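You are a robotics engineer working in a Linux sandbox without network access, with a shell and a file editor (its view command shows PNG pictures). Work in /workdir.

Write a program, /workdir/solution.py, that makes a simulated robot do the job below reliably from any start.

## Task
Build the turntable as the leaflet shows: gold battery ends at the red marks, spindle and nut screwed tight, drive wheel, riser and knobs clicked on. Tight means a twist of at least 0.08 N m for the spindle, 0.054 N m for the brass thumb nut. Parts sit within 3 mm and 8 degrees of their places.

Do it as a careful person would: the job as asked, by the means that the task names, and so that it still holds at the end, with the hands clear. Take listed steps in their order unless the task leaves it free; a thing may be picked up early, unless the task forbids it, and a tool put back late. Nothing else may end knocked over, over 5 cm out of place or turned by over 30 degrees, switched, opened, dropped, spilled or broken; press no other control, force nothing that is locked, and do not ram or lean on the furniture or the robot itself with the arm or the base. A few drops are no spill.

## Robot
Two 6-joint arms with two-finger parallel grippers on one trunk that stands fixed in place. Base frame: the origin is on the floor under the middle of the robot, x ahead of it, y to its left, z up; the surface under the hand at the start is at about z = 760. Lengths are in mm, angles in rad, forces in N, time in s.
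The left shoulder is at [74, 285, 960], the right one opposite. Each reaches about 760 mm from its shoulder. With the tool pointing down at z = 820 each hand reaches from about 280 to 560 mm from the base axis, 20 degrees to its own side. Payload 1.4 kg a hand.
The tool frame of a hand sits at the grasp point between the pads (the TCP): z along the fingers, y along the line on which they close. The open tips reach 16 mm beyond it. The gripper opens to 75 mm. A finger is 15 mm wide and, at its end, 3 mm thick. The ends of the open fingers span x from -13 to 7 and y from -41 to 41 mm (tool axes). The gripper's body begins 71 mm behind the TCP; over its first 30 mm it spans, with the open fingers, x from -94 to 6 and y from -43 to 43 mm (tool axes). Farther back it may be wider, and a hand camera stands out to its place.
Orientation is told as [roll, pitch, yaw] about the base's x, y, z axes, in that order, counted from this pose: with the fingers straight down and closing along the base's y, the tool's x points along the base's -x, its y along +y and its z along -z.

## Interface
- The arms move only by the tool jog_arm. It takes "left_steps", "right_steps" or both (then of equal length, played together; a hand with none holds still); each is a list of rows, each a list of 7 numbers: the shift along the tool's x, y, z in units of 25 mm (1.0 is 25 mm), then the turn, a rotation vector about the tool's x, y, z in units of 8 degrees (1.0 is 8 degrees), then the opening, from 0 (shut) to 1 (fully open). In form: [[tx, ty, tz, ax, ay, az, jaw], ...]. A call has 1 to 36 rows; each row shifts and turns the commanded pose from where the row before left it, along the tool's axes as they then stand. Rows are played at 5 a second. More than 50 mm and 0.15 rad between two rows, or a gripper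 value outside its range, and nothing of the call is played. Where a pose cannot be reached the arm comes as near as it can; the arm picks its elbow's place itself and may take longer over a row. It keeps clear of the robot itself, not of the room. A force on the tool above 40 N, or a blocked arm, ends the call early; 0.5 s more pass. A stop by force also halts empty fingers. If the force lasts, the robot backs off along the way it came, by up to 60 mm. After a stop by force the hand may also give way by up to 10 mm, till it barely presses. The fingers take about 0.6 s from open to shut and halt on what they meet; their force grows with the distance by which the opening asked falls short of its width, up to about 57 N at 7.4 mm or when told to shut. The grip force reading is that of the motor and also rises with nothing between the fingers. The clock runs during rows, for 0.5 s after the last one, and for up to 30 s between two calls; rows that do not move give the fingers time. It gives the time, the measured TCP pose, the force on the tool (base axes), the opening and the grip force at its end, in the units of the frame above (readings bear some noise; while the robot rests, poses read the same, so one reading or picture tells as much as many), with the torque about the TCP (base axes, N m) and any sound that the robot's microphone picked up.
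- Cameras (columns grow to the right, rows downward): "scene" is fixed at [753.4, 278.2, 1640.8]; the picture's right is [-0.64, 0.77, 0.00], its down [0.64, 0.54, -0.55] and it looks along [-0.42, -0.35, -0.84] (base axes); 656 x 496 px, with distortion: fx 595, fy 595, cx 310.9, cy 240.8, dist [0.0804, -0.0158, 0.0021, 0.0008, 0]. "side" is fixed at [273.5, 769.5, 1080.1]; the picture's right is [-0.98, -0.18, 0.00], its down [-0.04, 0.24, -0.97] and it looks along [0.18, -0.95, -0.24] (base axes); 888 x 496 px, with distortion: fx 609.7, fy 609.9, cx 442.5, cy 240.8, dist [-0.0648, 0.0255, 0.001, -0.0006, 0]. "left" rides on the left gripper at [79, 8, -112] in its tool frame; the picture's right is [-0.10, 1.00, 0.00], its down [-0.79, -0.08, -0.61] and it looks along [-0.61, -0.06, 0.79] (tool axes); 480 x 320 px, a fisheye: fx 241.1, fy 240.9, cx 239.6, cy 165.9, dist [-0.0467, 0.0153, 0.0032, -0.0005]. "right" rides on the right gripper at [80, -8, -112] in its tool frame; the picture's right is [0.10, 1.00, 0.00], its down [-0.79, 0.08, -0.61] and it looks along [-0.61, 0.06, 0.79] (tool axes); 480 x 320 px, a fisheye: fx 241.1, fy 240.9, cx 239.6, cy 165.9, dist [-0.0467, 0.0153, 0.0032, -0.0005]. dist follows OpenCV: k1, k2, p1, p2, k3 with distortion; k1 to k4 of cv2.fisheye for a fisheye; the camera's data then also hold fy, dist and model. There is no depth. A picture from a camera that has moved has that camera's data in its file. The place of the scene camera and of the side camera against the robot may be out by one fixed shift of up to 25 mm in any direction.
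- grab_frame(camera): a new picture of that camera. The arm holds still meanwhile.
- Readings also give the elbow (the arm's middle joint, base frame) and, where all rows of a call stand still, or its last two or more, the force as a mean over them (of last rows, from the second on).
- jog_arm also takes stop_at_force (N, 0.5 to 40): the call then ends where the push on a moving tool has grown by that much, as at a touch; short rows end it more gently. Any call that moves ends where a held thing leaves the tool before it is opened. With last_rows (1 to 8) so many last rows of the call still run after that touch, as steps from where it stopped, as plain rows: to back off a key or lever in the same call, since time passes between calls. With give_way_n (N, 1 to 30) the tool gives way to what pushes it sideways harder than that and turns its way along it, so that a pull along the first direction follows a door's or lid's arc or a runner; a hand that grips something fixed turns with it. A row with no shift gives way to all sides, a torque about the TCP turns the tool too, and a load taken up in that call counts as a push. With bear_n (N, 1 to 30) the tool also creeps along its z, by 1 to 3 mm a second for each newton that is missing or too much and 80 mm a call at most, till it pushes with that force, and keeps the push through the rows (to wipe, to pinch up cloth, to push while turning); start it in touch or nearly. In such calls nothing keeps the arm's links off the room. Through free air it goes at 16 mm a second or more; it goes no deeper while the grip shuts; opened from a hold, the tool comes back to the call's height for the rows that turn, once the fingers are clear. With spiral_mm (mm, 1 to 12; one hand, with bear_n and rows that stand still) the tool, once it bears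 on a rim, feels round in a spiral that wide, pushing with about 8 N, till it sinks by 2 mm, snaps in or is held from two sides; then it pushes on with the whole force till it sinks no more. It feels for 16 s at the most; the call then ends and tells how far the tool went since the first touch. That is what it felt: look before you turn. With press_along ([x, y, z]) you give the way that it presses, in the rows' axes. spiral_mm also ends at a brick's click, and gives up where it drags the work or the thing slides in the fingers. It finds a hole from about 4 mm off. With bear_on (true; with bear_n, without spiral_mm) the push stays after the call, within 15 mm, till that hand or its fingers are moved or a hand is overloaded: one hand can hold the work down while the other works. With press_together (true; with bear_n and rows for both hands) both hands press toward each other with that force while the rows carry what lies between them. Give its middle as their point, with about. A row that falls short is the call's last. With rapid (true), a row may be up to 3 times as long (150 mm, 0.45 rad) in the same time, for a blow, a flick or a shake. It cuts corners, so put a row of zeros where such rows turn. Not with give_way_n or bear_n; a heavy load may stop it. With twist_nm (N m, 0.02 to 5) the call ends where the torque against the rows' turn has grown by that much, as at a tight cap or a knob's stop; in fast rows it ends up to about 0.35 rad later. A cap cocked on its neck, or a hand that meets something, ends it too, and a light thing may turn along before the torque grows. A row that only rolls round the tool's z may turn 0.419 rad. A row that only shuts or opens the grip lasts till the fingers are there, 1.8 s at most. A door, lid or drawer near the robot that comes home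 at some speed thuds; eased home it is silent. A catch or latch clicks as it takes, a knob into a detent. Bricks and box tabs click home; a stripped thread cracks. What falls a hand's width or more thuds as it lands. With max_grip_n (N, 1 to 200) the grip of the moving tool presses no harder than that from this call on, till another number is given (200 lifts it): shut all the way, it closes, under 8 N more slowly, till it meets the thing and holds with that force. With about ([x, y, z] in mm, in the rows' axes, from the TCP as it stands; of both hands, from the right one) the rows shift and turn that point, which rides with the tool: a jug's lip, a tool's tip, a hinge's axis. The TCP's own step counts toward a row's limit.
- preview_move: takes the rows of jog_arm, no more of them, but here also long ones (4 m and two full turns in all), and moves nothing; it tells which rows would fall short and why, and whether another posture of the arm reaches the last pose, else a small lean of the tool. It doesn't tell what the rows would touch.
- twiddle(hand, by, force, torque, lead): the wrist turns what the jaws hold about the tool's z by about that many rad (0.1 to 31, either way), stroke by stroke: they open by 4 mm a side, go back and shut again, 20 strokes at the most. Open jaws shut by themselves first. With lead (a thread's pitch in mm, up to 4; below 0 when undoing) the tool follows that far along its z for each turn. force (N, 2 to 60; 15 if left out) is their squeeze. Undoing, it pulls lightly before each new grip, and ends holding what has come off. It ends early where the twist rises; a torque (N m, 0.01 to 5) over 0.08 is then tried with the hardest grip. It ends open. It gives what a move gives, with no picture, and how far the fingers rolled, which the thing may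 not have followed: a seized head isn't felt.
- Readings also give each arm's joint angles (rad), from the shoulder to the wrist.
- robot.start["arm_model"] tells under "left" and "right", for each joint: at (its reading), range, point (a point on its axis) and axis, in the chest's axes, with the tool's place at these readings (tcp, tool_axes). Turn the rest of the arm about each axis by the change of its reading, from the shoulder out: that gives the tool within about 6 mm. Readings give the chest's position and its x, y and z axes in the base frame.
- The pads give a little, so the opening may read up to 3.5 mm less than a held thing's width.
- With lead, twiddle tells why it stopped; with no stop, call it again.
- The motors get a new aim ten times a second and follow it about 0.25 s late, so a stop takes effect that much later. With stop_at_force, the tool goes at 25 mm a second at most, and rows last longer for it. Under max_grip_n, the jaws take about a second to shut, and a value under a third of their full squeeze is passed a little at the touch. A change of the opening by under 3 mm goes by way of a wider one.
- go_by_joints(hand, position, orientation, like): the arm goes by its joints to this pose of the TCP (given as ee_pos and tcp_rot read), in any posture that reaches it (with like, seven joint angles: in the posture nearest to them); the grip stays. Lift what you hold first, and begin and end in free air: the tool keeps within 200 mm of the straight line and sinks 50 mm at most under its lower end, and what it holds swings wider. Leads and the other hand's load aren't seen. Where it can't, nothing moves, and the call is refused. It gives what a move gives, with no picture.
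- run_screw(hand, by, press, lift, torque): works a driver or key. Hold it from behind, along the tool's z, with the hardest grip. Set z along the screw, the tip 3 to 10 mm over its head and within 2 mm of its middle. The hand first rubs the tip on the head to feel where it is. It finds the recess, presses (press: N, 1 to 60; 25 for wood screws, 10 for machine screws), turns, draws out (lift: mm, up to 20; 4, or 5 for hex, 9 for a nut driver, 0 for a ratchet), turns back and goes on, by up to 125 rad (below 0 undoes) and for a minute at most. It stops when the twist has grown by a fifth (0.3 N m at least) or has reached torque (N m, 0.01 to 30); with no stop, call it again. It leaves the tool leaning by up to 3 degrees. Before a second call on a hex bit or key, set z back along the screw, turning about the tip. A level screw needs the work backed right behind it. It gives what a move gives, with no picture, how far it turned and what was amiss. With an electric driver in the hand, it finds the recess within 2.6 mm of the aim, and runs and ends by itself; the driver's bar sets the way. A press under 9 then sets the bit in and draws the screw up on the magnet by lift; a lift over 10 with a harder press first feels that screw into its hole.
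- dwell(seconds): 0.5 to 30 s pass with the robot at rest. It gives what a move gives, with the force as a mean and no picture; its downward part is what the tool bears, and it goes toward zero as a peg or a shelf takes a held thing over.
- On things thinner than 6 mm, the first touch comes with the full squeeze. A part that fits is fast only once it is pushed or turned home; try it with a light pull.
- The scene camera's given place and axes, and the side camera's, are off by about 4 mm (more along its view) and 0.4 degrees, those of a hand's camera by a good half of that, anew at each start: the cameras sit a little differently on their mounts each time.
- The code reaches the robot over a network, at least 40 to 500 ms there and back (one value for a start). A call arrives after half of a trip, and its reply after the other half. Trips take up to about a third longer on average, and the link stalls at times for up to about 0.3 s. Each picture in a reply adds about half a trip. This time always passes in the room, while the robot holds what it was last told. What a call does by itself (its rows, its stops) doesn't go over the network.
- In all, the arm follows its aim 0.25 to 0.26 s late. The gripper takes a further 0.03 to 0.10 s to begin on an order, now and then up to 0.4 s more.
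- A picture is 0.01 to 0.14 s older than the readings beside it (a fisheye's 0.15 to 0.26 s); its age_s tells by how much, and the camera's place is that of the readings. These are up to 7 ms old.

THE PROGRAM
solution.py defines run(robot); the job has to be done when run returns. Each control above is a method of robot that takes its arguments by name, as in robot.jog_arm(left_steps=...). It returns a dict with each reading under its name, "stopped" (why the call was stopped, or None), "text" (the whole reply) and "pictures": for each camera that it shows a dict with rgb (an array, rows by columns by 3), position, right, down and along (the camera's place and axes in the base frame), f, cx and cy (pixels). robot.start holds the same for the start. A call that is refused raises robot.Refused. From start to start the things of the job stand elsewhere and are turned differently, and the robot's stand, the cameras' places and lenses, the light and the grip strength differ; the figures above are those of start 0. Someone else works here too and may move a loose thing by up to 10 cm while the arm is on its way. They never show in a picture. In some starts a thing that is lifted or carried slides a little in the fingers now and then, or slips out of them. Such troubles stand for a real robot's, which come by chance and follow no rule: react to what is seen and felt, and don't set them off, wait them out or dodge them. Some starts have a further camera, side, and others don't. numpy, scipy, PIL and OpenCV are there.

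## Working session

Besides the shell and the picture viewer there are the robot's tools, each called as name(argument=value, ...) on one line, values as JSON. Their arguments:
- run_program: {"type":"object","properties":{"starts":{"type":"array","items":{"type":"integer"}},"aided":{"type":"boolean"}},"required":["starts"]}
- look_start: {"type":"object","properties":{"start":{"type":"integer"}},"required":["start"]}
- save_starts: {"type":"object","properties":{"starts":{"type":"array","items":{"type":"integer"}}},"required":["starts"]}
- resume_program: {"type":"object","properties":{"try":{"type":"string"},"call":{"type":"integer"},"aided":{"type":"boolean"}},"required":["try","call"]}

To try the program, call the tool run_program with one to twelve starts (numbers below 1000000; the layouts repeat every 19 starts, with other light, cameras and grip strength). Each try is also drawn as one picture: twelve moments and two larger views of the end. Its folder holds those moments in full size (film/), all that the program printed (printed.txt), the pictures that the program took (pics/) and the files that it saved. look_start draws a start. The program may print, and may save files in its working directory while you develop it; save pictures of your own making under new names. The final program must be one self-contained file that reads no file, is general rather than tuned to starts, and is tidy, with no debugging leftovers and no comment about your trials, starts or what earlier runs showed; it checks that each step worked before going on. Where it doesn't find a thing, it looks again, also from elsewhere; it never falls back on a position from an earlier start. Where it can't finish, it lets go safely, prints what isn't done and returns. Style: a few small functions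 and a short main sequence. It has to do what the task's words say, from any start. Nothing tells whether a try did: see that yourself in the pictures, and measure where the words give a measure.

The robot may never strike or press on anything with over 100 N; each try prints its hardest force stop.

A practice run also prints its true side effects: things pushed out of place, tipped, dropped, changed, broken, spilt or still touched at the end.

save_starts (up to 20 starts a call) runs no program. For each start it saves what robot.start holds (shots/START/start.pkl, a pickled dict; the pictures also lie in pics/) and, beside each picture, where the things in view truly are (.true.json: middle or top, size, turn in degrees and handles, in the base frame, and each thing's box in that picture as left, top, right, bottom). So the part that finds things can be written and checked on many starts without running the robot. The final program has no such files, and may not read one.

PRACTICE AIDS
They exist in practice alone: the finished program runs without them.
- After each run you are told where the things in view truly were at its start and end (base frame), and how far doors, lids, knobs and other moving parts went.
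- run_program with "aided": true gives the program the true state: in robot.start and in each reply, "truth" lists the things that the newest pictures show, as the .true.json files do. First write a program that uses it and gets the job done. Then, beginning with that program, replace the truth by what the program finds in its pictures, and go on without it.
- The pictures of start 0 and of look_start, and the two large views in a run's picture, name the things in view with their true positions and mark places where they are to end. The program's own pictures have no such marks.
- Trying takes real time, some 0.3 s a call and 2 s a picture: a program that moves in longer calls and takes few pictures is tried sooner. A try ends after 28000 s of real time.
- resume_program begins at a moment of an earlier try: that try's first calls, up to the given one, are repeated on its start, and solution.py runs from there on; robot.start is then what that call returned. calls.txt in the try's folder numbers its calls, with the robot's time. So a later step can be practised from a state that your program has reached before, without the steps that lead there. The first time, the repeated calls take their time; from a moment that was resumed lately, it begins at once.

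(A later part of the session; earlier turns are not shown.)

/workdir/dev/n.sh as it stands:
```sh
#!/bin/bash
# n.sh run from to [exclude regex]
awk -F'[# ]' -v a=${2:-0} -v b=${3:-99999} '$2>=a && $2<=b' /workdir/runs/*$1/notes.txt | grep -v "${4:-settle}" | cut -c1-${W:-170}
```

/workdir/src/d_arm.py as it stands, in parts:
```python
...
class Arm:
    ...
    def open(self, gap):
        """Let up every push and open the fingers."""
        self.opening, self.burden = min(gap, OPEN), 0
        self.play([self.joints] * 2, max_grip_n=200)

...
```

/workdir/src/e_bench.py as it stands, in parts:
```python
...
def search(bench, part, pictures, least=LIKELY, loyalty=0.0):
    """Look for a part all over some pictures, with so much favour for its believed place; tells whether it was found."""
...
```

run_program(starts=[1007,1013,1019,1010,92,62,50,70])

```text
start 1007: the program ran to its end; ended at 2287 s after 1658 calls; force stops 0; side effects: none; picture: runs/024_start1007/film.png
truly, at the start (base frame, mm): roller middle [532.0, -142.0, 783.0], turned -90.0 degrees; roller middle [532.0, -198.0, 783.0], turned -90.0 degrees; roller middle [532.0, -254.0, 783.0], turned -90.0 degrees; roller middle [532.0, -310.0, 783.0], turned -90.0 degrees; battery middle [378.0, -141.0, 779.0], turned -90.0 degrees; battery middle [378.0, -193.0, 779.0], turned -90.0 degrees; circuit board middle [456.0, -312.0, 784.0], turned -90.0 degrees; motor middle [492.0, -431.0, 772.0], turned -37.0 degrees; ball bearing middle [358.0, 140.0, 780.0], turned -90.0 degrees; turntable platter middle [480.0, 210.0, 782.0], turned -90.0 degrees; spacer washer middle [358.0, 195.0, 779.0], turned -90.0 degrees; drive wheel middle [458.0, -197.0, 774.0], turned -90.0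 degrees; spindle middle [411.0, -262.0, 799.0], turned -171.0 degrees; brass thumb nut middle [317.0, 164.0, 766.0], turned -115.0 degrees; display riser middle [334.0, 288.0, 786.0], turned 95.0 degrees; control knob middle [378.0, -250.0, 776.0], turned -90.0 degrees
truly, at the end (base frame, mm): roller middle [509.0, 41.0, 797.0], turned -44.0 degrees; roller middle [426.0, 41.0, 797.0], turned -135.0 degrees; roller middle [509.0, -41.0, 797.0], turned -135.0 degrees; roller middle [426.0, -40.0, 797.0], turned 136.0 degrees; battery middle [173.0, 36.0, 53.0], turned 177.0 degrees; battery middle [467.0, -36.0, 786.0], turned 90.0 degrees; circuit board middle [416.0, 0.0, 793.0], turned -91.0 degrees; motor middle [524.0, -1.0, 789.0], turned 179.0 degrees; ball bearing middle [358.0, 140.0, 780.0], turned -90.0 degrees; turntable platter middle [480.0, 210.0, 782.0], turned -90.0 degrees; spacer washer middle [358.0, 195.0, 779.0], turned -90.0 degrees; drive wheel middle [538.0, -90.0, 774.0], turned 131.0 degrees; spindle middle [487.0, -42.0, 795.0], turned -61.0 degrees; brass thumb nut middle [317.0, 164.0, 766.0], turned -115.0 degrees; display riser middle [334.0, 288.0, 786.0], turned 95.0 degrees; control knob middle [378.0, -250.0, 776.0], turned -90.0 degrees
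gave up 4
gave up 8
gave up 9
finds 0 cpu 223

start 1013: the program ran to its end; ended at 1829 s after 837 calls; force stops 0; side effects: none; picture: runs/024_start1013/film.png
truly, at the start (base frame, mm): roller middle [582.0, -42.0, 783.0], turned -90.0 degrees; roller middle [582.0, -98.0, 783.0], turned -90.0 degrees; roller middle [582.0, -154.0, 783.0], turned -90.0 degrees; roller middle [582.0, -210.0, 783.0], turned -90.0 degrees; battery middle [428.0, -41.0, 779.0], turned -90.0 degrees; battery middle [428.0, -93.0, 779.0], turned -90.0 degrees; circuit board middle [506.0, -212.0, 784.0], turned -90.0 degrees; motor middle [400.0, -223.0, 781.0], turned 107.0 degrees; ball bearing middle [408.0, 240.0, 780.0], turned -90.0 degrees; turntable platter middle [530.0, 310.0, 782.0], turned -90.0 degrees; spacer washer middle [408.0, 295.0, 779.0], turned -90.0 degrees; drive wheel middle [508.0, -97.0, 774.0], turned -90.0 degrees; spindle middle [529.0, -166.0, 799.0], turned 95.0 degrees; brass thumb nut middle [365.0, 337.0, 766.0], turned -136.0 degrees; display riser middle [435.0, 527.0, 777.0], turned -82.0 degrees; control knob middle [326.0, -6.0, 767.0], turned 88.0 degrees
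truly, at the end (base frame, mm): roller middle [559.0, 141.0, 797.0], turned 135.0 degrees; roller middle [530.0, 35.0, 789.0], turned 46.0 degrees; roller middle [511.0, -65.0, 780.0], turned -90.0 degrees; roller middle [476.0, 59.0, 797.0], turned -45.0 degrees; battery middle [517.0, 136.0, 786.0], turned 90.0 degrees; battery middle [493.0, 7.0, 776.0], turned -99.0 degrees; circuit board middle [455.0, 117.0, 787.0], turned -77.0 degrees; motor middle [577.0, 100.0, 791.0], turned 129.0 degrees; ball bearing middle [408.0, 240.0, 780.0], turned -90.0 degrees; turntable platter middle [530.0, 310.0, 782.0], turned -90.0 degrees; spacer washer middle [408.0, 295.0, 779.0], turned -90.0 degrees; drive wheel middle [537.0, 1.0, 774.0], turned -73.0 degrees; spindle middle [505.0, 57.0, 790.0], turned 25.0 degrees; brass thumb nut middle [365.0, 337.0, 766.0], turned -136.0 degrees; display riser middle [435.0, 527.0, 777.0], turned -82.0 degrees; control knob middle [326.0, -6.0, 767.0], turned 88.0 degrees
gave up 1
gave up 2
gave up 5
gave up 6
gave up 8
gave up 9
finds 0 cpu 467

start 1019: the program ran to its end; ended at 1796 s after 872 calls; force stops 0; side effects: none; picture: runs/024_start1019/film.png
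truly, at the start (base frame, mm): roller middle [432.0, 8.0, 783.0], turned -90.0 degrees; roller middle [432.0, -48.0, 783.0], turned -90.0 degrees; roller middle [432.0, -104.0, 783.0], turned -90.0 degrees; roller middle [432.0, -160.0, 783.0], turned -90.0 degrees; battery middle [278.0, 9.0, 779.0], turned -90.0 degrees; battery middle [278.0, -43.0, 779.0], turned -90.0 degrees; circuit board middle [356.0, -162.0, 784.0], turned -90.0 degrees; motor middle [193.0, 136.0, 772.0], turned -86.0 degrees; ball bearing middle [258.0, 290.0, 780.0], turned -90.0 degrees; turntable platter middle [380.0, 360.0, 782.0], turned -90.0 degrees; spacer washer middle [258.0, 345.0, 779.0], turned -90.0 degrees; drive wheel middle [380.0, -59.0, 774.0], turned -59.0 degrees; spindle middle [327.0, -129.0, 799.0], turned -14.0 degrees; brass thumb nut middle [185.0, 442.0, 766.0], turned 69.0 degrees; display riser middle [327.0, 550.0, 777.0], turned 29.0 degrees; control knob middle [184.0, -80.0, 767.0], turned -48.0 degrees
truly, at the end (base frame, mm): roller middle [432.0, 76.0, 780.0], turned -75.0 degrees; roller middle [422.0, -9.0, 780.0], turned -95.0 degrees; roller middle [408.0, 109.0, 797.0], turned -135.0 degrees; roller middle [326.0, 109.0, 797.0], turned 135.0 degrees; battery middle [291.0, 10.0, 779.0], turned -96.0 degrees; battery middle [329.0, 61.0, 776.0], turned -98.0 degrees; circuit board middle [366.0, 10.0, 771.0], turned -91.0 degrees; motor middle [427.0, 150.0, 791.0], turned -117.0 degrees; ball bearing middle [258.0, 290.0, 780.0], turned -90.0 degrees; turntable platter middle [380.0, 360.0, 782.0], turned -90.0 degrees; spacer washer middle [258.0, 345.0, 779.0], turned -90.0 degrees; drive wheel middle [427.0, 150.0, 801.0], turned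 -85.0 degrees; spindle middle [363.0, -56.0, 777.0], turned -35.0 degrees; brass thumb nut middle [185.0, 442.0, 766.0], turned 69.0 degrees; display riser middle [327.0, 550.0, 777.0], turned 29.0 degrees; control knob middle [184.0, -80.0, 767.0], turned -48.0 degrees
gave up 0
gave up 1
gave up 4
gave up 5
gave up 6
gave up 9
finds 0 cpu 513

start 1010: the program ran to its end; ended at 2701 s after 1004 calls; force stops 0; side effects: none; picture: runs/024_start1010/film.png
truly, at the start (base frame, mm): roller middle [482.0, 8.0, 783.0], turned -90.0 degrees; roller middle [482.0, -48.0, 783.0], turned -90.0 degrees; roller middle [482.0, -104.0, 783.0], turned -90.0 degrees; roller middle [482.0, -160.0, 783.0], turned -90.0 degrees; battery middle [328.0, 9.0, 779.0], turned -90.0 degrees; battery middle [328.0, -43.0, 779.0], turned -90.0 degrees; circuit board middle [406.0, -162.0, 784.0], turned -90.0 degrees; motor middle [413.0, -258.0, 772.0], turned 170.0 degrees; ball bearing middle [308.0, 290.0, 780.0], turned -90.0 degrees; turntable platter middle [432.0, 369.0, 782.0], turned 19.0 degrees; spacer washer middle [308.0, 345.0, 779.0], turned -90.0 degrees; drive wheel middle [435.0, -41.0, 774.0], turned -18.0 degrees; spindle middle [408.0, -102.0, 801.0], turned -90.0 degrees; brass thumb nut middle [222.0, 295.0, 766.0], turned -24.0 degrees; display riser middle [242.0, 408.0, 777.0], turned 64.0 degrees; control knob middle [241.0, -132.0, 767.0], turned 166.0 degrees
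truly, at the end (base frame, mm): roller middle [323.0, 49.0, 792.0], turned 123.0 degrees; roller middle [415.0, 184.0, 779.0], turned -179.0 degrees; roller middle [380.0, 20.0, 779.0], turned -21.0 degrees; roller middle [329.0, -927.0, 771.0], turned 87.0 degrees; battery middle [319.0, 141.0, 790.0], turned 61.0 degrees; battery middle [276.0, 84.0, 784.0], turned -144.0 degrees; circuit board middle [391.0, -147.0, 774.0], turned -91.0 degrees; motor middle [345.0, 75.0, 798.0], turned 83.0 degrees; ball bearing middle [308.0, 290.0, 780.0], turned -90.0 degrees; turntable platter middle [432.0, 369.0, 782.0], turned 19.0 degrees; spacer washer middle [308.0, 345.0, 779.0], turned -90.0 degrees; drive wheel middle [380.0, 38.0, 783.0], turned 91.0 degrees; spindle middle [407.0, -102.0, 801.0], turned -81.0 degrees; brass thumb nut middle [222.0, 295.0, 766.0], turned -24.0 degrees; display riser middle [242.0, 408.0, 777.0], turned 64.0 degrees; control knob middle [241.0, -132.0, 767.0], turned 166.0 degrees
gave up 0
gave up 1
gave up 2
gave up 3
gave up 6
gave up 8
gave up 9
dev limit
finds 0 cpu 1050

start 92: the program ran to its end; ended at 1532 s after 832 calls; force stops 0; side effects: none; picture: runs/024_start92/film.png
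truly, at the start (base frame, mm): roller middle [532.0, -42.0, 783.0], turned -90.0 degrees; roller middle [532.0, -98.0, 783.0], turned -90.0 degrees; roller middle [532.0, -154.0, 783.0], turned -90.0 degrees; roller middle [532.0, -210.0, 783.0], turned -90.0 degrees; battery middle [378.0, -41.0, 779.0], turned -90.0 degrees; battery middle [378.0, -93.0, 779.0], turned -90.0 degrees; circuit board middle [456.0, -212.0, 784.0], turned -90.0 degrees; motor middle [284.0, -224.0, 772.0], turned 175.0 degrees; ball bearing middle [358.0, 240.0, 780.0], turned -90.0 degrees; turntable platter middle [480.0, 310.0, 782.0], turned -90.0 degrees; spacer washer middle [358.0, 295.0, 779.0], turned -90.0 degrees; drive wheel middle [472.0, -90.0, 774.0], turned -57.0 degrees; spindle middle [425.0, -173.0, 799.0], turned -5.0 degrees; brass thumb nut middle [278.0, 285.0, 766.0], turned -127.0 degrees; display riser middle [363.0, 467.0, 783.0], turned 62.0 degrees; control knob middle [282.0, -110.0, 767.0], turned -37.0 degrees
truly, at the end (base frame, mm): roller middle [507.0, 141.0, 797.0], turned -45.0 degrees; roller middle [425.0, 141.0, 797.0], turned 45.0 degrees; roller middle [507.0, 60.0, 797.0], turned -135.0 degrees; roller middle [425.0, 59.0, 797.0], turned -45.0 degrees; battery middle [466.0, 136.0, 786.0], turned 90.0 degrees; battery middle [467.0, 65.0, 786.0], turned -90.0 degrees; circuit board middle [414.0, 100.0, 793.0], turned -90.0 degrees; motor middle [526.0, 100.0, 791.0], turned -146.0 degrees; ball bearing middle [466.0, 100.0, 805.0], turned -109.0 degrees; turntable platter middle [466.0, 100.0, 812.0], turned -120.0 degrees; spacer washer middle [466.0, 100.0, 827.0], turned -41.0 degrees; drive wheel middle [526.0, 100.0, 801.0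], turned -37.0 degrees; spindle middle [466.0, 100.0, 810.0], turned 14.0 degrees; brass thumb nut middle [466.0, 100.0, 836.0], turned -98.0 degrees; display riser middle [466.0, 100.0, 831.0], turned -48.0 degrees; control knob middle [365.0, 124.0, 797.0], turned -177.0 degrees
The turntable is built.
finds 1 cpu 102

start 62: the program ran to its end; ended at 1927 s after 1133 calls; force stops 0; side effects: none; picture: runs/024_start62/film.png
truly, at the start (base frame, mm): roller middle [632.0, -142.0, 783.0], turned -90.0 degrees; roller middle [632.0, -198.0, 783.0], turned -90.0 degrees; roller middle [632.0, -254.0, 783.0], turned -90.0 degrees; roller middle [632.0, -310.0, 783.0], turned -90.0 degrees; battery middle [478.0, -141.0, 779.0], turned -90.0 degrees; battery middle [478.0, -193.0, 779.0], turned -90.0 degrees; circuit board middle [556.0, -312.0, 784.0], turned -90.0 degrees; motor middle [394.0, -108.0, 772.0], turned -49.0 degrees; ball bearing middle [458.0, 140.0, 780.0], turned -90.0 degrees; turntable platter middle [580.0, 210.0, 782.0], turned -90.0 degrees; spacer washer middle [458.0, 195.0, 779.0], turned -90.0 degrees; drive wheel middle [558.0, -197.0, 774.0], turned -90.0 degrees; spindle middle [535.0, -264.0, 799.0], turned -108.0 degrees; brass thumb nut middle [385.0, 288.0, 766.0], turned -61.0 degrees; display riser middle [514.0, 368.0, 783.0], turned -148.0 degrees; control knob middle [405.0, -162.0, 767.0], turned 70.0 degrees
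truly, at the end (base frame, mm): roller middle [608.0, 39.0, 797.0], turned -45.0 degrees; roller middle [526.0, 41.0, 797.0], turned -136.0 degrees; roller middle [607.0, -42.0, 797.0], turned -135.0 degrees; roller middle [526.0, -42.0, 797.0], turned -45.0 degrees; battery middle [567.0, 35.0, 786.0], turned 90.0 degrees; battery middle [567.0, -37.0, 786.0], turned -90.0 degrees; circuit board middle [515.0, -1.0, 793.0], turned -90.0 degrees; motor middle [627.0, -1.0, 791.0], turned 11.0 degrees; ball bearing middle [568.0, -1.0, 805.0], turned -89.0 degrees; turntable platter middle [567.0, -1.0, 812.0], turned -114.0 degrees; spacer washer middle [567.0, -1.0, 827.0], turned -53.0 degrees; drive wheel middle [627.0, -1.0, 801.0], turned -49.0 degrees; spindle middle [567.0, -1.0, 810.0], turned -78.0 degrees; brass thumb nut middle [567.0, -1.0, 836.0], turned -28.0 degrees; display riser middle [567.0, -1.0, 831.0], turned 112.0 degrees; control knob middle [466.0, 24.0, 797.0], turned 122.0 degrees
The turntable is built.
finds 1 cpu 109

start 50: the program ran to its end; ended at 1173 s after 653 calls; force stops 0; side effects: none; picture: runs/024_start50/film.png
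truly, at the start (base frame, mm): roller middle [432.0, 8.0, 783.0], turned -90.0 degrees; roller middle [432.0, -48.0, 783.0], turned -90.0 degrees; roller middle [432.0, -104.0, 783.0], turned -90.0 degrees; roller middle [432.0, -160.0, 783.0], turned -90.0 degrees; battery middle [278.0, 9.0, 779.0], turned -90.0 degrees; battery middle [278.0, -43.0, 779.0], turned -90.0 degrees; circuit board middle [356.0, -162.0, 784.0], turned -90.0 degrees; motor middle [193.0, 136.0, 772.0], turned -86.0 degrees; ball bearing middle [258.0, 290.0, 780.0], turned -90.0 degrees; turntable platter middle [380.0, 360.0, 782.0], turned -90.0 degrees; spacer washer middle [258.0, 345.0, 779.0], turned -90.0 degrees; drive wheel middle [380.0, -59.0, 774.0], turned -59.0 degrees; spindle middle [327.0, -129.0, 799.0], turned -14.0 degrees; brass thumb nut middle [185.0, 442.0, 766.0], turned 69.0 degrees; display riser middle [326.0, 550.0, 777.0], turned 29.0 degrees; control knob middle [184.0, -80.0, 767.0], turned -48.0 degrees
truly, at the end (base frame, mm): roller middle [407.0, 191.0, 797.0], turned -45.0 degrees; roller middle [326.0, 192.0, 797.0], turned -134.0 degrees; roller middle [408.0, 109.0, 797.0], turned -135.0 degrees; roller middle [326.0, 109.0, 797.0], turned -45.0 degrees; battery middle [366.0, 187.0, 786.0], turned 90.0 degrees; battery middle [368.0, 115.0, 786.0], turned -90.0 degrees; circuit board middle [315.0, 150.0, 793.0], turned -91.0 degrees; motor middle [427.0, 151.0, 791.0], turned -27.0 degrees; ball bearing middle [367.0, 151.0, 805.0], turned -40.0 degrees; turntable platter middle [367.0, 151.0, 812.0], turned -70.0 degrees; spacer washer middle [367.0, 150.0, 827.0], turned -50.0 degrees; drive wheel middle [427.0, 151.0, 801.0], turned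 159.0 degrees; spindle middle [367.0, 150.0, 810.0], turned -14.0 degrees; brass thumb nut middle [367.0, 150.0, 836.0], turned 86.0 degrees; display riser middle [367.0, 151.0, 831.0], turned -61.0 degrees; control knob middle [266.0, 126.0, 797.0], turned 112.0 degrees
The turntable is built.
finds 1 cpu 122

start 70: the program ran to its end; ended at 1288 s after 651 calls; force stops 0; side effects: none; picture: runs/024_start70/film.png
truly, at the start (base frame, mm): roller middle [432.0, 8.0, 783.0], turned -90.0 degrees; roller middle [432.0, -48.0, 783.0], turned -90.0 degrees; roller middle [432.0, -104.0, 783.0], turned -90.0 degrees; roller middle [432.0, -160.0, 783.0], turned -90.0 degrees; battery middle [278.0, 9.0, 779.0], turned -90.0 degrees; battery middle [278.0, -43.0, 779.0], turned -90.0 degrees; circuit board middle [356.0, -162.0, 784.0], turned -90.0 degrees; motor middle [218.0, 178.0, 772.0], turned 84.0 degrees; ball bearing middle [258.0, 290.0, 780.0], turned -90.0 degrees; turntable platter middle [392.0, 438.0, 782.0], turned 172.0 degrees; spacer washer middle [258.0, 345.0, 779.0], turned -90.0 degrees; drive wheel middle [358.0, -47.0, 774.0], turned -90.0 degrees; spindle middle [388.0, -89.0, 799.0], turned -146.0 degrees; brass thumb nut middle [210.0, 428.0, 766.0], turned 133.0 degrees; display riser middle [231.0, 560.0, 777.0], turned -62.0 degrees; control knob middle [216.0, -68.0, 767.0], turned 125.0 degrees
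truly, at the end (base frame, mm): roller middle [407.0, 191.0, 797.0], turned -45.0 degrees; roller middle [326.0, 191.0, 797.0], turned -135.0 degrees; roller middle [407.0, 110.0, 797.0], turned -135.0 degrees; roller middle [325.0, 109.0, 797.0], turned -45.0 degrees; battery middle [366.0, 186.0, 786.0], turned 90.0 degrees; battery middle [367.0, 114.0, 786.0], turned -90.0 degrees; circuit board middle [315.0, 150.0, 793.0], turned -89.0 degrees; motor middle [426.0, 150.0, 791.0], turned 142.0 degrees; ball bearing middle [366.0, 150.0, 805.0], turned 155.0 degrees; turntable platter middle [366.0, 150.0, 812.0], turned -92.0 degrees; spacer washer middle [366.0, 150.0, 827.0], turned 148.0 degrees; drive wheel middle [426.0, 150.0, 801.0], turned -50.0 degrees; spindle middle [366.0, 150.0, 810.0], turned -106.0 degrees; brass thumb nut middle [366.0, 150.0, 836.0], turned -3.0 degrees; display riser middle [366.0, 150.0, 831.0], turned -42.0 degrees; control knob middle [265.0, 174.0, 797.0], turned 24.0 degrees
The turntable is built.
finds 1 cpu 117
```

```bash
cd /workdir
for r in 92 62 50 70; do echo == $r; grep "FIND\|MISHAP\|SLID\|REFUSED\|NOSPOT" runs/024_start$r/notes.txt | cut -c1-130; done; echo; grep "DROP\|FIND\|MISHAP\|SEARCH\|GAVE\|PLAN\|seated" runs/024_start1007/notes.txt | grep -v "dev drop" | cut -c1-110 | tail -n +9
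```

```text
== 92
#744   MISHAP in grasp the fingers missed it
#746 FIND knob t=1386
== 62
#570   SLID 0.30 0.64 32 [-2.4,1.2,2.4,11.5,23.9,-0.1] 19.60
#755   MISHAP in insert it does not go in
#757 FIND bearing t=1208
== 50
#196   MISHAP in insert stopped in row 1 (left hand): the held thing left the tool; the commanded pose is now the measured one
#198 FIND battery t=303
#493   NOSPOT nut -0.10 -0.11 62 [0.,0.,0.]
#576   SLID 0.54 0.92 71 [0.7,-0.1,2.3,-0.8,-4.3,0.] 18.30
== 70
#588   NOSPOT knob -0.17 -0.17 95 [0.,0.,0.]
#588   MISHAP in grasp it is not where it was seen
#589 FIND knob t=1192

#34 PLAN roller 0 right (25, 0) base (27, 45) t=54
#49 DROP roller 0 11 [529.8,-97.4,843.4]
#52 FIND roller t=96
#56 SEARCH roller 2 1.49 [85.,-141.3,31.8] tilt 6  cpu 0.8
#60 SEARCH roller 2 1.53 [84.7,-141.8,31.3] tilt 32  cpu 2.2
#60 PLAN roller 0 right (-29, -40) base (50, 45) t=109
#189   MISHAP in push_home it does not go home
#191 FIND roller t=243
#196 SEARCH roller 2 1.27 [58.2,41.3,37.] tilt 90 ENTERED cpu 0.9
#201 SEARCH roller 2 1.28 [58.1,42.,37.] tilt 90 ENTERED cpu 1.6
#201 PLAN roller 0 left (14, 45) base (14, 45) t=273
#214   seated roller 1.35 [0.9,0.2,-1.5]
#214 PLAN roller 1 right (10, 0) base (14, -45) t=297
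#230 DROP roller 0 12 [509.4,-124.9,823.3]
#233 FIND roller t=325
#237 SEARCH roller 2 1.39 [81.9,-198.1,22.5] tilt 90  cpu 1.4
#241 SEARCH roller 2 1.23 [81.6,-198.1,22.5] tilt 90  cpu 0.7
#241 PLAN roller 1 right (14, 0) base (14, -45) t=337
#268   seated roller 1.34 [0.8,-0.7,-2.3]
#268 PLAN roller 2 right (10, 0) base (14, -45) t=369
#283 DROP roller 8 12 [503.9,-38.1,848.8]
#286 FIND roller t=392
#290 SEARCH roller 2 1.46 [73.9,-87.7,19.8] tilt 90  cpu 0.6
#294 SEARCH roller 2 1.39 [73.7,-87.8,19.8] tilt 90  cpu 0.6
#294 PLAN roller 2 right (11, -32) base (21, -45) t=402
#323   seated roller 1.35 [1.,-0.5,-1.8]
#323 PLAN roller 3 right (10, 0) base (10, 45) t=433
#338 DROP roller 13 16 [424.8,-37.,839.5]
#341 FIND roller t=458
#345 SEARCH roller 2 1.39 [-6.5,-70.,29.5] tilt 136  cpu 1.3
#349 SEARCH roller 2 1.44 [-6.3,-69.8,29.5] tilt 44  cpu 1.7
#349 PLAN roller 3 left (-14, -138) base (46, 45) t=475
#374   seated roller 1.21 [0.3,0.4,-0.5]
#374 PLAN battery 4 right (0, 0) mat (0, 90) t=526
#387 DROP battery 8 13 [361.2,-95.6,818.]
#390 FIND battery t=554
#394 SEARCH battery 2 NONE 0.48 cpu 1.7
#404 SEARCH battery 6 NONE 0.38 cpu 2.2
#428 SEARCH battery 17 NONE 0.27 cpu 2.8
#452 SEARCH battery 28 0.59 [6.6,-189.2,42.7] tilt 0  cpu 2.9
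#456 SEARCH battery 2 NONE 0.89 cpu 1.4
#456   MISHAP in find the battery: it cannot be found
#456 GAVE UP battery the battery: it cannot be found
#456 PLAN battery 5 right (10, 0) base (10, 0) t=683
#465 DROP battery 7 11 [462.6,-29.4,837.4]
#468 FIND battery t=703
#472 SEARCH battery 2 NONE 0.76 cpu 0.7
#482 SEARCH battery 6 1.13 [-33.1,-141.5,15.7] tilt 90  cpu 1.0
#486 SEARCH battery 2 1.19 [-32.9,-141.5,15.7] tilt 90  cpu 0.9
#486 PLAN battery 5 right (20, -52) base (20, 0) t=740
#511   seated battery 1.06 [0.6,0.1,-1.6]
#511 PLAN board 6 right (10, 0) base (10, 0) t=769
#526 DROP board 1 17 [469.1,-248.5,872.6]
#529 FIND board t=791
#533 SEARCH board 2 NONE 0.76 cpu 0.6
#541 SEARCH board 6 NONE 0.65 cpu 1.9
#565 SEARCH board 17 0.57 [6.5,-313.2,23.8] tilt 0  cpu 4.5
#569 SEARCH board 2 0.89 [7.,-312.4,27.4] tilt 13  cpu 3.1
#569 PLAN board 6 right (19, 1) base (10, 0) t=865
#598   seated board 1.11 [0.,0.1,0.1]
#598 PLAN motor 7 right (25, -30) base (25, 50) t=903
#610 DROP motor 4 22 [543.9,-317.3,836.3]
#613 FIND motor t=925
#617 SEARCH motor 2 NONE 0.80 cpu 1.2
#625 SEARCH motor 6 NONE 0.69 cpu 2.7
#649 SEARCH motor 17 0.68 [41.7,-365.4,12.5] tilt 0  cpu 3.2
#653 SEARCH motor 2 0.83 [42.,-366.9,12.5] tilt 0  cpu 0.9
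#653 PLAN motor 7 right (25, -80) base (25, 50) t=997
#681   seated motor 0.64 [-0.2,0.1,-2.4]
#681 PLAN wheel 8 right (25, 20) base (25, 30) t=1033
#693 DROP wheel 5 12 [520.3,-57.5,869.8]
#696 FIND wheel t=1054
#700 SEARCH wheel 2 1.27 [53.3,-122.9,13.8] tilt 0  cpu 0.3
#704 SEARCH wheel 2 1.15 [53.1,-123.5,13.8] tilt 0  cpu 0.6
#704 PLAN wheel 8 right (25, -10) base (25, 10) t=1068
#897   MISHAP in insert it does not go in
#902 FIND wheel t=1301
#906 SEARCH wheel 2 0.95 [88.4,-88.3,13.8] tilt 0  cpu 0.2
#910 SEARCH wheel 2 1.11 [88.3,-88.3,13.8] tilt 0  cpu 0.4
#910 PLAN wheel 8 right (25, -30) base (25, 60) t=1314
#1121   MISHAP in insert it does not go in
#1126 FIND wheel t=1576
#1130 SEARCH wheel 2 0.99 [88.9,-87.8,13.8] tilt 0  cpu 0.3
#1134 SEARCH wheel 2 1.14 [88.9,-88.,13.8] tilt 0  cpu 0.4
#1134 PLAN wheel 8 right (30, -20) base (30, 80) t=1590
#1332   MISHAP in insert it does not go in
#1337 FIND wheel t=1831
#1341 SEARCH wheel 2 1.07 [89.2,-88.7,13.8] tilt 0  cpu 0.4
#1345 SEARCH wheel 2 1.20 [89.,-88.8,13.8] tilt 0  cpu 0.4
#1345 PLAN wheel 8 right (30, -20) base (30, -10) t=1846
#1574   MISHAP in insert it does not go in
#1579 FIND wheel t=2120
#1579 GAVE UP wheel 
#1579 PLAN spindle 9 right (15, -60) base (15, 40) t=2120
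#1588 DROP spindle 11 20 [469.2,-49.4,881.]
#1591 FIND spindle t=2140
#1595 SEARCH spindle 2 NONE 0.66 cpu 2.5
#1605 SEARCH spindle 6 NONE 0.59 cpu 3.5
#1629 SEARCH spindle 17 0.67 [37.9,-41.,27.5] tilt 99  cpu 3.7
#1633 SEARCH spindle 2 NONE 0.65 cpu 2.4
#1657 SEARCH spindle 30 NONE 0.63 cpu 4.7
#1657   MISHAP in find the spindle: it cannot be found
#1657 GAVE UP spindle the spindle: it cannot be found
```

```bash
cd /workdir; cat > dev/dl.py <<'EOF'
import sys,re,glob
out=[];last=''
for l in open(glob.glob('/workdir/runs/*'+sys.argv[1])[0]+'/notes.txt'):
    if 'dev drop' in l or not re.search('DROP|MISHAP|SEARCH|GAVE|seated',l): continue
    l=re.sub(r' cpu.*','',l.strip()); n,rest=l.split(' ',1); rest=rest.strip()
    if 'DROP' in l: out.append('\n'+n+' '+rest)
    elif 'SEARCH' in l: out.append(n+' S'+' '.join(rest.split()[2:]).replace('tilt ','t'))
    elif 'MISHAP' in l: out.append('M:'+' '.join(rest.split()[2:7]))
    else: out.append(rest[:26])
print(' | '.join(out).split('\n',1)[1])
EOF
python dev/dl.py 024_start1013; echo; python dev/dl.py 024_start1019
```

```text
#45 DROP roller 1 11 [576.1,24.3,830.4] | #53 S2 1.15 [86.6,-139.7,29.2] t145 | #57 S2 1.28 [85.3,-142.1,32.1] t14 | M:set_down there is no room | M:set_down there is no room | #98 S2 1.33 [-62.9,298.9,19.8] t90 | #102 S2 1.35 [-62.5,299.2,19.8] t90 | seated roller 1.37 [1.2,0. | 
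#151 DROP roller 23 29 [486.6,98.8,835.5] | #159 S2 1.32 [39.4,-52.5,29.6] t136 | #163 S2 1.33 [40.1,-53.5,29.6] t136 | M:plan_leg no hand can take | #167 S2 1.35 [40.5,-53.2,29.5] t44 | #171 S2 1.38 [40.4,-53.6,29.6] t136 | M:plan_leg no hand can take | #175 S2 1.33 [40.1,-52.7,29.6] t44 | #179 S2 1.34 [40.4,-53.,29.6] t136 | M:plan_leg no hand can take | #183 S2 1.34 [40.1,-52.6,29.6] t44 | #187 S2 1.35 [40.4,-53.2,29.6] t136 | M:plan_leg no hand can take | GAVE UP roller | 
#203 DROP roller 5 11 [461.6,-20.7,817.4] | #210 S2 1.46 [10.9,-165.5,19.8] t90 | #214 S2 1.33 [10.4,-165.2,19.8] t90 | M:plan_leg no hand can take | #219 S2 1.32 [10.7,-165.3,19.8] t90 | #224 S2 1.45 [10.7,-165.3,19.8] t90 | M:plan_leg no hand can take | #228 S2 1.50 [10.8,-164.7,15.8] t83 | #232 S2 1.41 [10.6,-165.1,19.8] t90 | M:plan_leg no hand can take | #236 S2 1.35 [10.4,-165.4,19.8] t90 | #240 S2 1.32 [10.8,-165.2,19.8] t90 | M:plan_leg no hand can take | GAVE UP roller | 
#251 DROP roller 1 14 [565.3,-127.6,822.8] | #258 S2 1.39 [84.2,-309.7,33.1] t7 | #262 S2 1.55 [85.1,-309.9,31.1] t34 | M:insert it does not go | #438 S2 1.44 [-63.5,-92.,19.8] t90 | #442 S2 1.39 [-63.7,-92.1,19.8] t90 | seated roller 1.32 [0.1,0. | 
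#480 DROP battery 18 19 [407.3,-0.8,816.8] | #488 S2 1.20 [-91.1,-101.6,15.7] t90 | #494 S2 1.23 [-90.9,-101.2,15.7] t90 | seated battery 1.13 [-0.2, | 
#533 DROP battery 7 11 [512.9,69.9,825.] | #540 S2 NONE 0.41 | #549 S6 1.18 [-9.1,-93.2,15.7] t90 | #554 S2 1.22 [-9.,-93.3,15.7] t90 | M:plan_leg no hand can take | #560 S2 1.09 [-8.6,-93.4,15.7] t90 | #565 S2 0.96 [-8.1,-87.9,15.7] t90 | M:plan_leg no hand can take | #570 S2 1.04 [-8.7,-93.3,15.7] t90 | #574 S2 1.18 [-9.1,-93.2,15.7] t90 | M:plan_leg no hand can take | #580 S2 1.08 [-8.6,-93.,15.7] t90 | #585 S2 1.27 [-9.2,-93.2,15.7] t90 | M:plan_leg no hand can take | GAVE UP battery | 
#600 DROP board 15 17 [466.9,98.7,833.8] | #608 S2 1.12 [-46.5,17.5,23.2] t90 | #612 S2 1.34 [-45.8,17.9,28.2] t87 | M:plan_leg no hand can take | #616 S2 1.23 [-46.3,16.9,23.2] t90 | #620 S2 1.02 [-45.9,17.3,28.8] t89 | M:plan_leg no hand can take | #624 S2 1.10 [-46.3,16.9,23.2] t90 | #628 S2 0.84 [-44.7,18.1,23.2] t90 | M:plan_leg no hand can take | #632 S2 1.11 [-45.7,17.,23.2] t90 | #636 S2 0.84 [-44.8,18.5,23.2] t90 | M:plan_leg no hand can take | GAVE UP board | 
#651 DROP motor 8 19 [533.7,-33.9,835.2] | #659 S2 1.29 [-5.8,-201.2,19.1] t8 | #663 S2 0.87 [-6.,-201.3,21.5] t0 | seated motor 0.83 [-0.1,0. | M:grasp it is not where | #704 S2 1.33 [-62.1,-236.,13.8] t0 | #708 S2 1.40 [-62.4,-236.1,13.8] t0 | 
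#724 DROP wheel 9 15 [562.2,66.7,846.8] | #731 S2 0.96 [36.4,-98.1,13.8] t0 | #736 S2 1.15 [36.7,-98.5,13.8] t0 | M:plan_leg no hand can take | #741 S2 1.13 [36.3,-98.2,13.8] t0 | #746 S2 1.18 [36.7,-98.5,13.8] t0 | M:plan_leg no hand can take | #751 S2 1.15 [37.,-98.3,13.8] t0 | #756 S2 1.19 [36.9,-98.6,13.8] t0 | M:plan_leg no hand can take | GAVE UP wheel | 
#771 DROP spindle 10 15 [517.5,76.3,845.5] | #779 S2 NONE 0.64 | #788 S6 NONE 0.64 | #812 S17 NONE 0.58 | #836 S28 NONE 0.59 | M:find the spindle: it cannot | GAVE UP spindle the spindl

#49 DROP roller 3 9 [426.3,125.2,839.2] | #56 S2 1.28 [81.8,-74.4,19.8] t90 | #60 S2 1.45 [81.8,-74.4,19.8] t90 | M:plan_leg no hand can take | #64 S2 1.29 [81.5,-74.5,19.8] t90 | #68 S2 1.45 [81.3,-74.1,19.8] t90 | M:plan_leg no hand can take | #72 S2 1.26 [81.6,-74.6,19.8] t90 | #76 S2 1.44 [81.4,-74.3,19.8] t90 | M:plan_leg no hand can take | #80 S2 1.40 [81.9,-74.4,19.8] t90 | #84 S2 1.35 [81.3,-74.1,19.8] t90 | M:plan_leg no hand can take | GAVE UP roller | 
#99 DROP roller 2 12 [402.,41.5,845.3] | #106 S2 1.30 [72.5,-159.6,19.8] t90 | #110 S2 1.36 [72.6,-159.7,19.8] t90 | M:grasp the fingers missed it | #126 S2 1.39 [71.9,-158.8,19.8] t90 | #131 S2 1.46 [71.9,-159.,19.1] t99 | M:plan_leg no hand can take | #136 S2 1.37 [71.8,-159.,19.8] t90 | #141 S2 1.30 [71.5,-159.,19.8] t90 | M:plan_leg no hand can take | #145 S2 1.31 [72.1,-159.2,19.8] t90 | #151 S2 1.34 [71.6,-159.3,19.8] t90 | M:grasp the fingers missed it | GAVE UP roller | 
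#172 DROP roller 0 12 [431.5,-61.6,836.1] | #179 S2 1.33 [81.,-254.6,22.2] t81 | #183 S2 1.25 [81.1,-254.1,22.5] t90 | seated roller 1.29 [0.6,-0 | 
#215 DROP roller 5 14 [396.9,-2.9,827.3] | #222 S2 1.44 [67.6,-221.9,21.7] t97 | #226 S2 1.36 [67.5,-222.2,19.8] t90 | seated roller 1.33 [0.2,0. | 
#257 DROP battery 3 7 [327.9,-20.6,823.6] | #264 S2 1.10 [-60.4,-139.4,15.7] t90 | #268 S2 1.02 [-58.6,-140.5,15.7] t90 | M:grasp the fingers missed it | #282 S2 1.00 [-60.6,-139.2,15.7] t90 | #288 S2 0.96 [-59.,-140.,15.7] t90 | M:grasp the fingers missed it | #299 S2 1.03 [-60.9,-140.,15.7] t90 | #304 S2 1.00 [-59.1,-140.1,15.7] t90 | M:grasp the fingers missed it | #320 S2 1.09 [-60.7,-140.3,15.7] t90 | #325 S2 1.02 [-59.4,-140.,15.7] t90 | M:grasp the fingers missed it | GAVE UP battery | 
#344 DROP battery 5 11 [349.8,63.6,845.1] | #351 S2 1.09 [-21.8,-89.1,15.7] t90 | #355 S2 0.86 [-22.,-87.,15.7] t90 | M:plan_leg no hand can take | #359 S2 NONE 0.77 | #367 S6 NONE 0.77 | #390 S17 0.77 [-21.,-83.8,15.7] t90 | #395 S2 1.10 [-22.2,-89.,15.7] t90 | M:plan_leg no hand can take | #399 S2 NONE 0.84 | #407 S6 NONE 0.83 | #430 S17 0.84 [-21.7,-86.9,15.7] t90 | #435 S2 1.12 [-22.4,-88.9,15.7] t90 | M:plan_leg no hand can take | #440 S2 1.04 [-22.,-89.,15.7] t90 | #445 S2 0.80 [-21.7,-87.8,15.7] t90 | M:plan_leg no hand can take | GAVE UP battery | 
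#457 DROP board 9 17 [360.2,72.,870.] | #465 S2 0.99 [14.7,-139.3,13.2] t90 | #470 S2 1.12 [14.7,-140.,13.2] t90 | M:plan_leg no hand can take | #475 S2 1.35 [14.5,-139.3,13.2] t90 | #480 S2 1.28 [14.8,-140.1,13.2] t90 | M:plan_leg no hand can take | #485 S2 1.04 [14.4,-140.1,13.2] t90 | #490 S2 1.08 [15.,-140.1,13.2] t90 | M:plan_leg no hand can take | #495 S2 1.10 [14.7,-139.9,13.2] t90 | #500 S2 1.26 [15.1,-140.7,13.2] t90 | M:plan_leg no hand can take | GAVE UP board | 
#511 DROP motor 10 13 [423.3,141.,828.4] | #518 S2 NONE 0.70 | #526 S6 NONE 0.83 | #549 S17 0.60 [73.3,0.1,39.5] t0 | #554 S2 0.69 [73.2,0.5,31.5] t0 ENTERED | M:grasp the fingers missed it | #570 S2 NONE 0.65 | #578 S6 NONE 0.61 | #601 S17 0.61 [74.1,3.4,31.5] t0 | #606 S2 0.66 [73.4,0.6,31.5] t0 ENTERED | seated motor 0.61 [-0.2,-0 | 
#633 DROP wheel 9 25 [382.7,39.9,846.4] | #640 S2 1.20 [29.5,-128.6,13.8] t0 | #646 S2 1.35 [29.6,-129.2,17.2] t10 | seated wheel 1.12 [-0.1,-0 | 
#799 DROP spindle 3 15 [369.8,-37.8,856.7] | #806 S2 NONE 0.84 | #815 S6 NONE 0.87 | #839 S17 0.64 [147.4,332.4,30.] t0 | #844 S2 NONE 0.58 | #867 S30 0.71 [13.2,-206.5,17.5] t99 | #871 S2 NONE 0.71 | M:find the spindle: it cannot | GAVE UP spindle the spindl
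```

```bash
cd /workdir; python dev/dl.py 024_start1010 | cut -c1-520; echo; W=140 dev/n.sh 024_start1013 57 102 'settle\|look '
```

```text
#50 DROP roller 7 11 [454.6,192.3,849.3] | #57 S2 NONE 0.00 | #65 S6 1.24 [75.4,-49.3,29.8] t90 | #69 S2 1.32 [76.1,-48.7,27.6] t76 | M:plan_leg no hand can take | #73 S2 1.31 [76.3,-49.4,28.2] t83 | #77 S2 1.33 [75.3,-48.4,28.4] t76 | M:plan_leg no hand can take | #81 S2 NONE 0.88 | #90 S6 1.34 [75.4,-48.6,30.] t80 | #95 S2 1.12 [75.3,-48.8,29.8] t90 | M:look the kit is not | M:look the kit is not | M:look the kit is not | M:look the kit is not | #116 S0 NONE | M:look the kit is not | M:look the kit is not | M:loo
#138 DROP roller 1 17 [458.1,-13.8,836.3] | #146 S2 1.21 [87.,-198.2,22.] t0 | M:look the kit is not | #151 S1 1.39 [85.3,-200.3,16.8] t150 | M:plan_leg no hand can take | M:look the kit is not | #155 S1 1.38 [86.2,-198.1,19.5] t136 | #159 S2 1.45 [84.9,-197.8,33.6] t2 | M:insert it does not go | #350 S2 1.17 [13.4,35.3,8.6] t139 | #354 S2 1.47 [13.,37.3,4.4] t36 | M:plan_leg no hand can take | #358 S2 1.52 [14.,34.3,8.5] t42 | #362 S2 1.19 [13.7,33.2,8.2] t139 | M:plan_leg no hand can take | GAVE UP roller | 
#378 DROP roller 13 20 [340.1,26.6,836.4] | #386 S2 1.49 [-25.9,-131.6,10.7] t138 | #391 S2 1.52 [-26.6,-131.9,13.7] t136 | M:look the kit is not | #400 S2 1.37 [-25.2,-130.4,19.5] t44 | #406 S2 1.53 [-26.8,-131.,14.3] t137 | M:look the kit is not | #422 S2 1.51 [-24.4,-131.6,13.] t137 | #427 S2 1.57 [-23.4,-131.6,10.7] t136 | M:plan_leg no hand can take | #432 S2 1.48 [-24.1,-132.3,12.1] t138 | #437 S2 1.59 [-23.7,-133.1,12.] t44 | M:plan_leg no hand can take | GAVE UP roller | 
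#446 DROP roller 10 19 [314.9,40.3,850.2] | #454 S2 1.09 [10.9,29.1,19.5] t44 | #458 S2 1.35 [-16.1,-119.8,14.1] t49 | M:plan_leg no hand can take | #462 S2 1.29 [-17.5,-125.3,12.1] t130 | #467 S2 NONE 1.10 | #477 S8 1.34 [-17.1,-125.5,11.3] t47 | #482 S2 1.17 [-15.1,-124.2,13.5] t137 | M:plan_leg no hand can take | M:look the kit is not | #486 S1 1.11 [-16.1,-125.,19.5] t136 | #492 S2 1.11 [12.5,29.5,19.5] t44 | M:grasp the fingers missed it | #509 S2 NONE 0.75 | #517 S6 NONE 0.86 | #540 S17 1.24 [-16.3,-125.9,13.
#581 DROP battery 0 22 [317.8,10.4,835.5] | #589 S2 1.21 [-76.,-140.3,18.7] t90 | #595 S2 1.10 [-75.8,-141.,18.7] t90 | M:grasp the fingers missed it | #613 S2 1.26 [-76.4,-140.8,18.7] t90 | #618 S2 1.16 [-75.8,-141.,18.7] t90 | seated battery 1.08 [-0.2, | 
#664 DROP battery 8 9 [271.5,82.,826.1] | #671 S2 1.17 [-125.2,-64.8,26.] t90 ENTERED | #676 S2 1.08 [-123.5,-65.4,26.] t90 ENTERED | seated battery 1.14 [-0.7, | M:grasp the fingers missed it | #700 S2 0.92 [8.2,-310.8,23.8] t0 | #704 S2 0.89 [8.4,-310.6,23.8] t0 | 
#716 DROP board 2 18 [384.6,-83.6,842.1] | #723 S2 1.12 [-10.2,-295.8,13.2] t90 | #727 S2 1.31 [-10.3,-296.1,15.3] t114 | M:plan_leg no hand can take | M:look the kit is not | #731 S1 NONE 0.80 | M:look the kit is not | #739 S4 NONE 1.10 | #763 S15 1.13 [-9.7,-295.9,13.9] t109 | #767 S2 1.13 [-10.,-296.3,15.1] t111 | M:plan_leg no hand can take | #771 S2 1.29 [-9.5,-296.3,15.5] t111 | M:look the kit is not | #775 S1 1.16 [-9.5,-296.6,13.2] t90 | M:plan_leg no hand can take | GAVE UP board | 
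#786 DROP motor 17 18 [343.1,73.2,831.1] | #794 S2 NONE 0.69 | #802 S6 NONE 0.60 | #825 S17 0.61 [-54.1,-74.3,31.5] t0 ENTERED | #830 S2 0.79 [-53.8,-75.8,31.5] t0 ENTERED | M:grasp the fingers missed it | #847 S2 0.89 [-143.2,52.8,12.5] t0 | #851 S2 NONE 0.63 | #860 S8 NONE 0.81 | #884 S19 0.68 [-51.1,-73.5,35.5] t0 ENTERED | #889 S2 0.64 [-54.1,-74.6,39.5] t0 | seated motor 0.83 [0.2,0.2 | M:grasp the fingers missed it | #963 S2 1.27 [35.2,-190.4,7.1] t5 | #967 S2 1.28 [35.2,-191.8,13.8] t0 | M:look the kit is no
#1001 DROP wheel 7 9 [343.4,71.1,840.7] | GAVE UP wheel | GAVE UP spindle

#57 SEARCH roller 2 1.28 [85.3,-142.1,32.1] tilt 14  cpu 0.7
#57 PLAN roller 0 left (46, -93) mat (-40, 135) t=134
#60   spot roller 0.85 0.83 104 [-0.8,0.1,-0.1]
#69   shut 21.60 21.50 [-0.9,-0.2,1.6,-0.2,0.6,-0.]
#70   spot roller 0.55 0.54 79 [-1.9,-0.3,-0.2]
#74   inhand 0.77 0.80 90 [-0.,0.,0.8,1.2,1.2,-0.] 21.60
#74   NOT BARE
#76   inhand 0.88 0.78 80 [-0.4,0.4,-5.4,14.5,14.5,-0.2] 21.60
#76   NOT BARE
#78   inhand 0.84 0.84 88 [-0.,0.,0.8,0.6,0.6,-0.] 21.60
#78   NOT BARE
#80   inhand 0.83 0.77 76 [-0.4,0.3,-5.1,13.6,13.5,-0.2] 21.60
#80   NOT BARE
#82   inhand 0.77 0.76 80 [-0.4,0.4,-5.6,14.8,14.7,-0.2] 21.60
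#82   NOT BARE
#82   MISHAP in set_down there is no room to set it down
#84   inhand 0.78 0.81 79 [-0.4,0.3,-5.4,14.2,14.,-0.3] 21.60
#84   NOT BARE
#86   inhand 0.80 0.73 79 [-0.4,0.4,-5.3,14.5,14.4,-0.2] 21.60
#86   NOT BARE
#88   inhand 0.81 0.83 81 [-0.4,0.4,-1.9,15.9,15.7,-0.3] 21.60
#88   NOT BARE
#90   inhand 0.85 0.89 86 [-0.1,0.1,-1.4,6.5,6.4,-0.1] 21.60
#90   NOT BARE
#92   inhand 0.83 0.78 78 [-0.4,0.3,-5.5,14.4,14.3,-0.4] 21.60
#92   NOT BARE
#92   MISHAP in set_down there is no room to set it down
#94 FIND roller t=225
#98 SEARCH roller 2 1.33 [-62.9,298.9,19.8] tilt 90  cpu 0.9
#102 SEARCH roller 2 1.35 [-62.5,299.2,19.8] tilt 90  cpu 0.7
#102 PLAN roller 0 left (5, -70) base (21, 45) t=239
```

```bash
cd /workdir; W=140 dev/n.sh 024_start1010 77 140 'settle' | head -60
```

```text
#77   look l 0.95 1071 [0.9,-0.3,0.,-0.1,-0.3,0.1] base [0.1,0.4,-0.1]
#77 SEARCH roller 2 1.33 [75.3,-48.4,28.4] tilt 76  cpu 0.8
#77   MISHAP in plan_leg no hand can take it to its place
#77 FIND roller t=188
#79   look l 0.88 1005 [-0.1,-0.1,0.,-0.,0.,-0.2] base [0.1,0.1,0.]
#81   look l 0.86 1073 [-0.1,0.9,-0.2,0.1,0.1,0.2] base [0.,0.1,0.1]
#81 SEARCH roller 2 NONE 0.88 cpu 1.4
#83   look l 0.93 1008 [-0.2,-0.2,-0.3,0.1,0.,-0.] base [0.1,0.3,0.]
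#85   look l 0.95 882 [-0.4,0.3,-0.,0.,0.1,0.1] base [0.3,0.2,0.1]
#87   look l 0.91 1085 [0.6,0.3,-0.3,-0.,-0.1,0.] base [-0.,-0.2,0.1]
#90   look r 0.98 892 [-1.1,1.6,0.2,0.1,-0.2,0.1] base [0.2,-0.2,0.]
#90 SEARCH roller 6 1.34 [75.4,-48.6,30.] tilt 80  cpu 2.1
#93   look l 0.95 1133 [0.2,-0.8,0.,-0.1,-0.1,-0.] base [-0.1,-0.1,-0.]
#95   look l 0.94 1041 [-0.9,0.1,0.2,0.1,0.1,-0.] base [0.2,0.2,-0.]
#95 SEARCH roller 2 1.12 [75.3,-48.8,29.8] tilt 90  cpu 0.9
#95 PLAN roller 0 right (-20, 126) mat (0, 135) t=263
#98   look r 0.92 854 [-0.8,1.1,-0.5,0.1,0.2,0.2] base [0.1,-0.1,0.]
#98   spot roller 1.16 1.21 92 [-0.1,0.8,1.3]
#103   shut 22.30 22.30 [-2.2,-1.6,-0.9,-0.9,0.3,0.5]
#104   look r 0.89 716 [0.9,-0.7,0.3,-0.1,-0.1,-0.2] base [-0.,0.2,0.3]
#104   spot roller 1.09 1.04 51 [-1.3,0.2,-0.3]
#107   MISHAP in look the kit is not where the picture should show it
#109   MISHAP in look the kit is not where the picture should show it
#111 FIND roller t=322
#114   MISHAP in look the kit is not where the picture should show it
#116   MISHAP in look the kit is not where the picture should show it
#116 SEARCH roller 0 NONE cpu 0.0
#118   MISHAP in look the kit is not where the picture should show it
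#120   MISHAP in look the kit is not where the picture should show it
#122   MISHAP in look the kit is not where the picture should show it
#124   look l 0.54 1356 [5.3,2.2,-1.1,-0.4,1.8,0.2] base [-119.,-36.9,-37.]
#124 SEARCH roller 1 1.39 [-77.9,-100.6,29.5] tilt 136  cpu 1.2
#126   look l 0.58 1392 [0.7,0.4,-1.2,-0.3,1.8,-0.6] base [-117.2,-37.5,-37.6]
#128   look l 0.52 1772 [2.9,-3.7,2.,-1.1,0.2,0.3] base [-117.7,-38.1,-37.4]
#128 SEARCH roller 2 1.47 [-76.2,-101.2,29.5] tilt 44  cpu 2.4
#128   MISHAP in plan_leg no hand can take it to its place
#128 FIND roller t=379
#128 GAVE UP roller 
#128 PLAN roller 1 right (18, 0) base (18, 98) t=379
#131   look r 0.83 743 [0.7,-1.1,-0.4,-0.2,0.,-0.3] base [-117.7,-38.1,-37.4]
#131   spot roller 1.34 1.34 94 [0.1,-0.2,-0.2]
#134   shut 20.80 23.40 [0.2,0.4,-0.3,-0.2,-0.2,0.1]
#135   look r 0.78 718 [-0.2,0.7,0.9,0.1,-0.1,0.1] base [-117.7,-38.1,-37.4]
#135   spot roller 1.25 1.25 51 [0.2,-0.2,-0.5]
#138 DROP roller 1 17 [458.1,-13.8,836.3]
#139   MISHAP in travel dev drop
```

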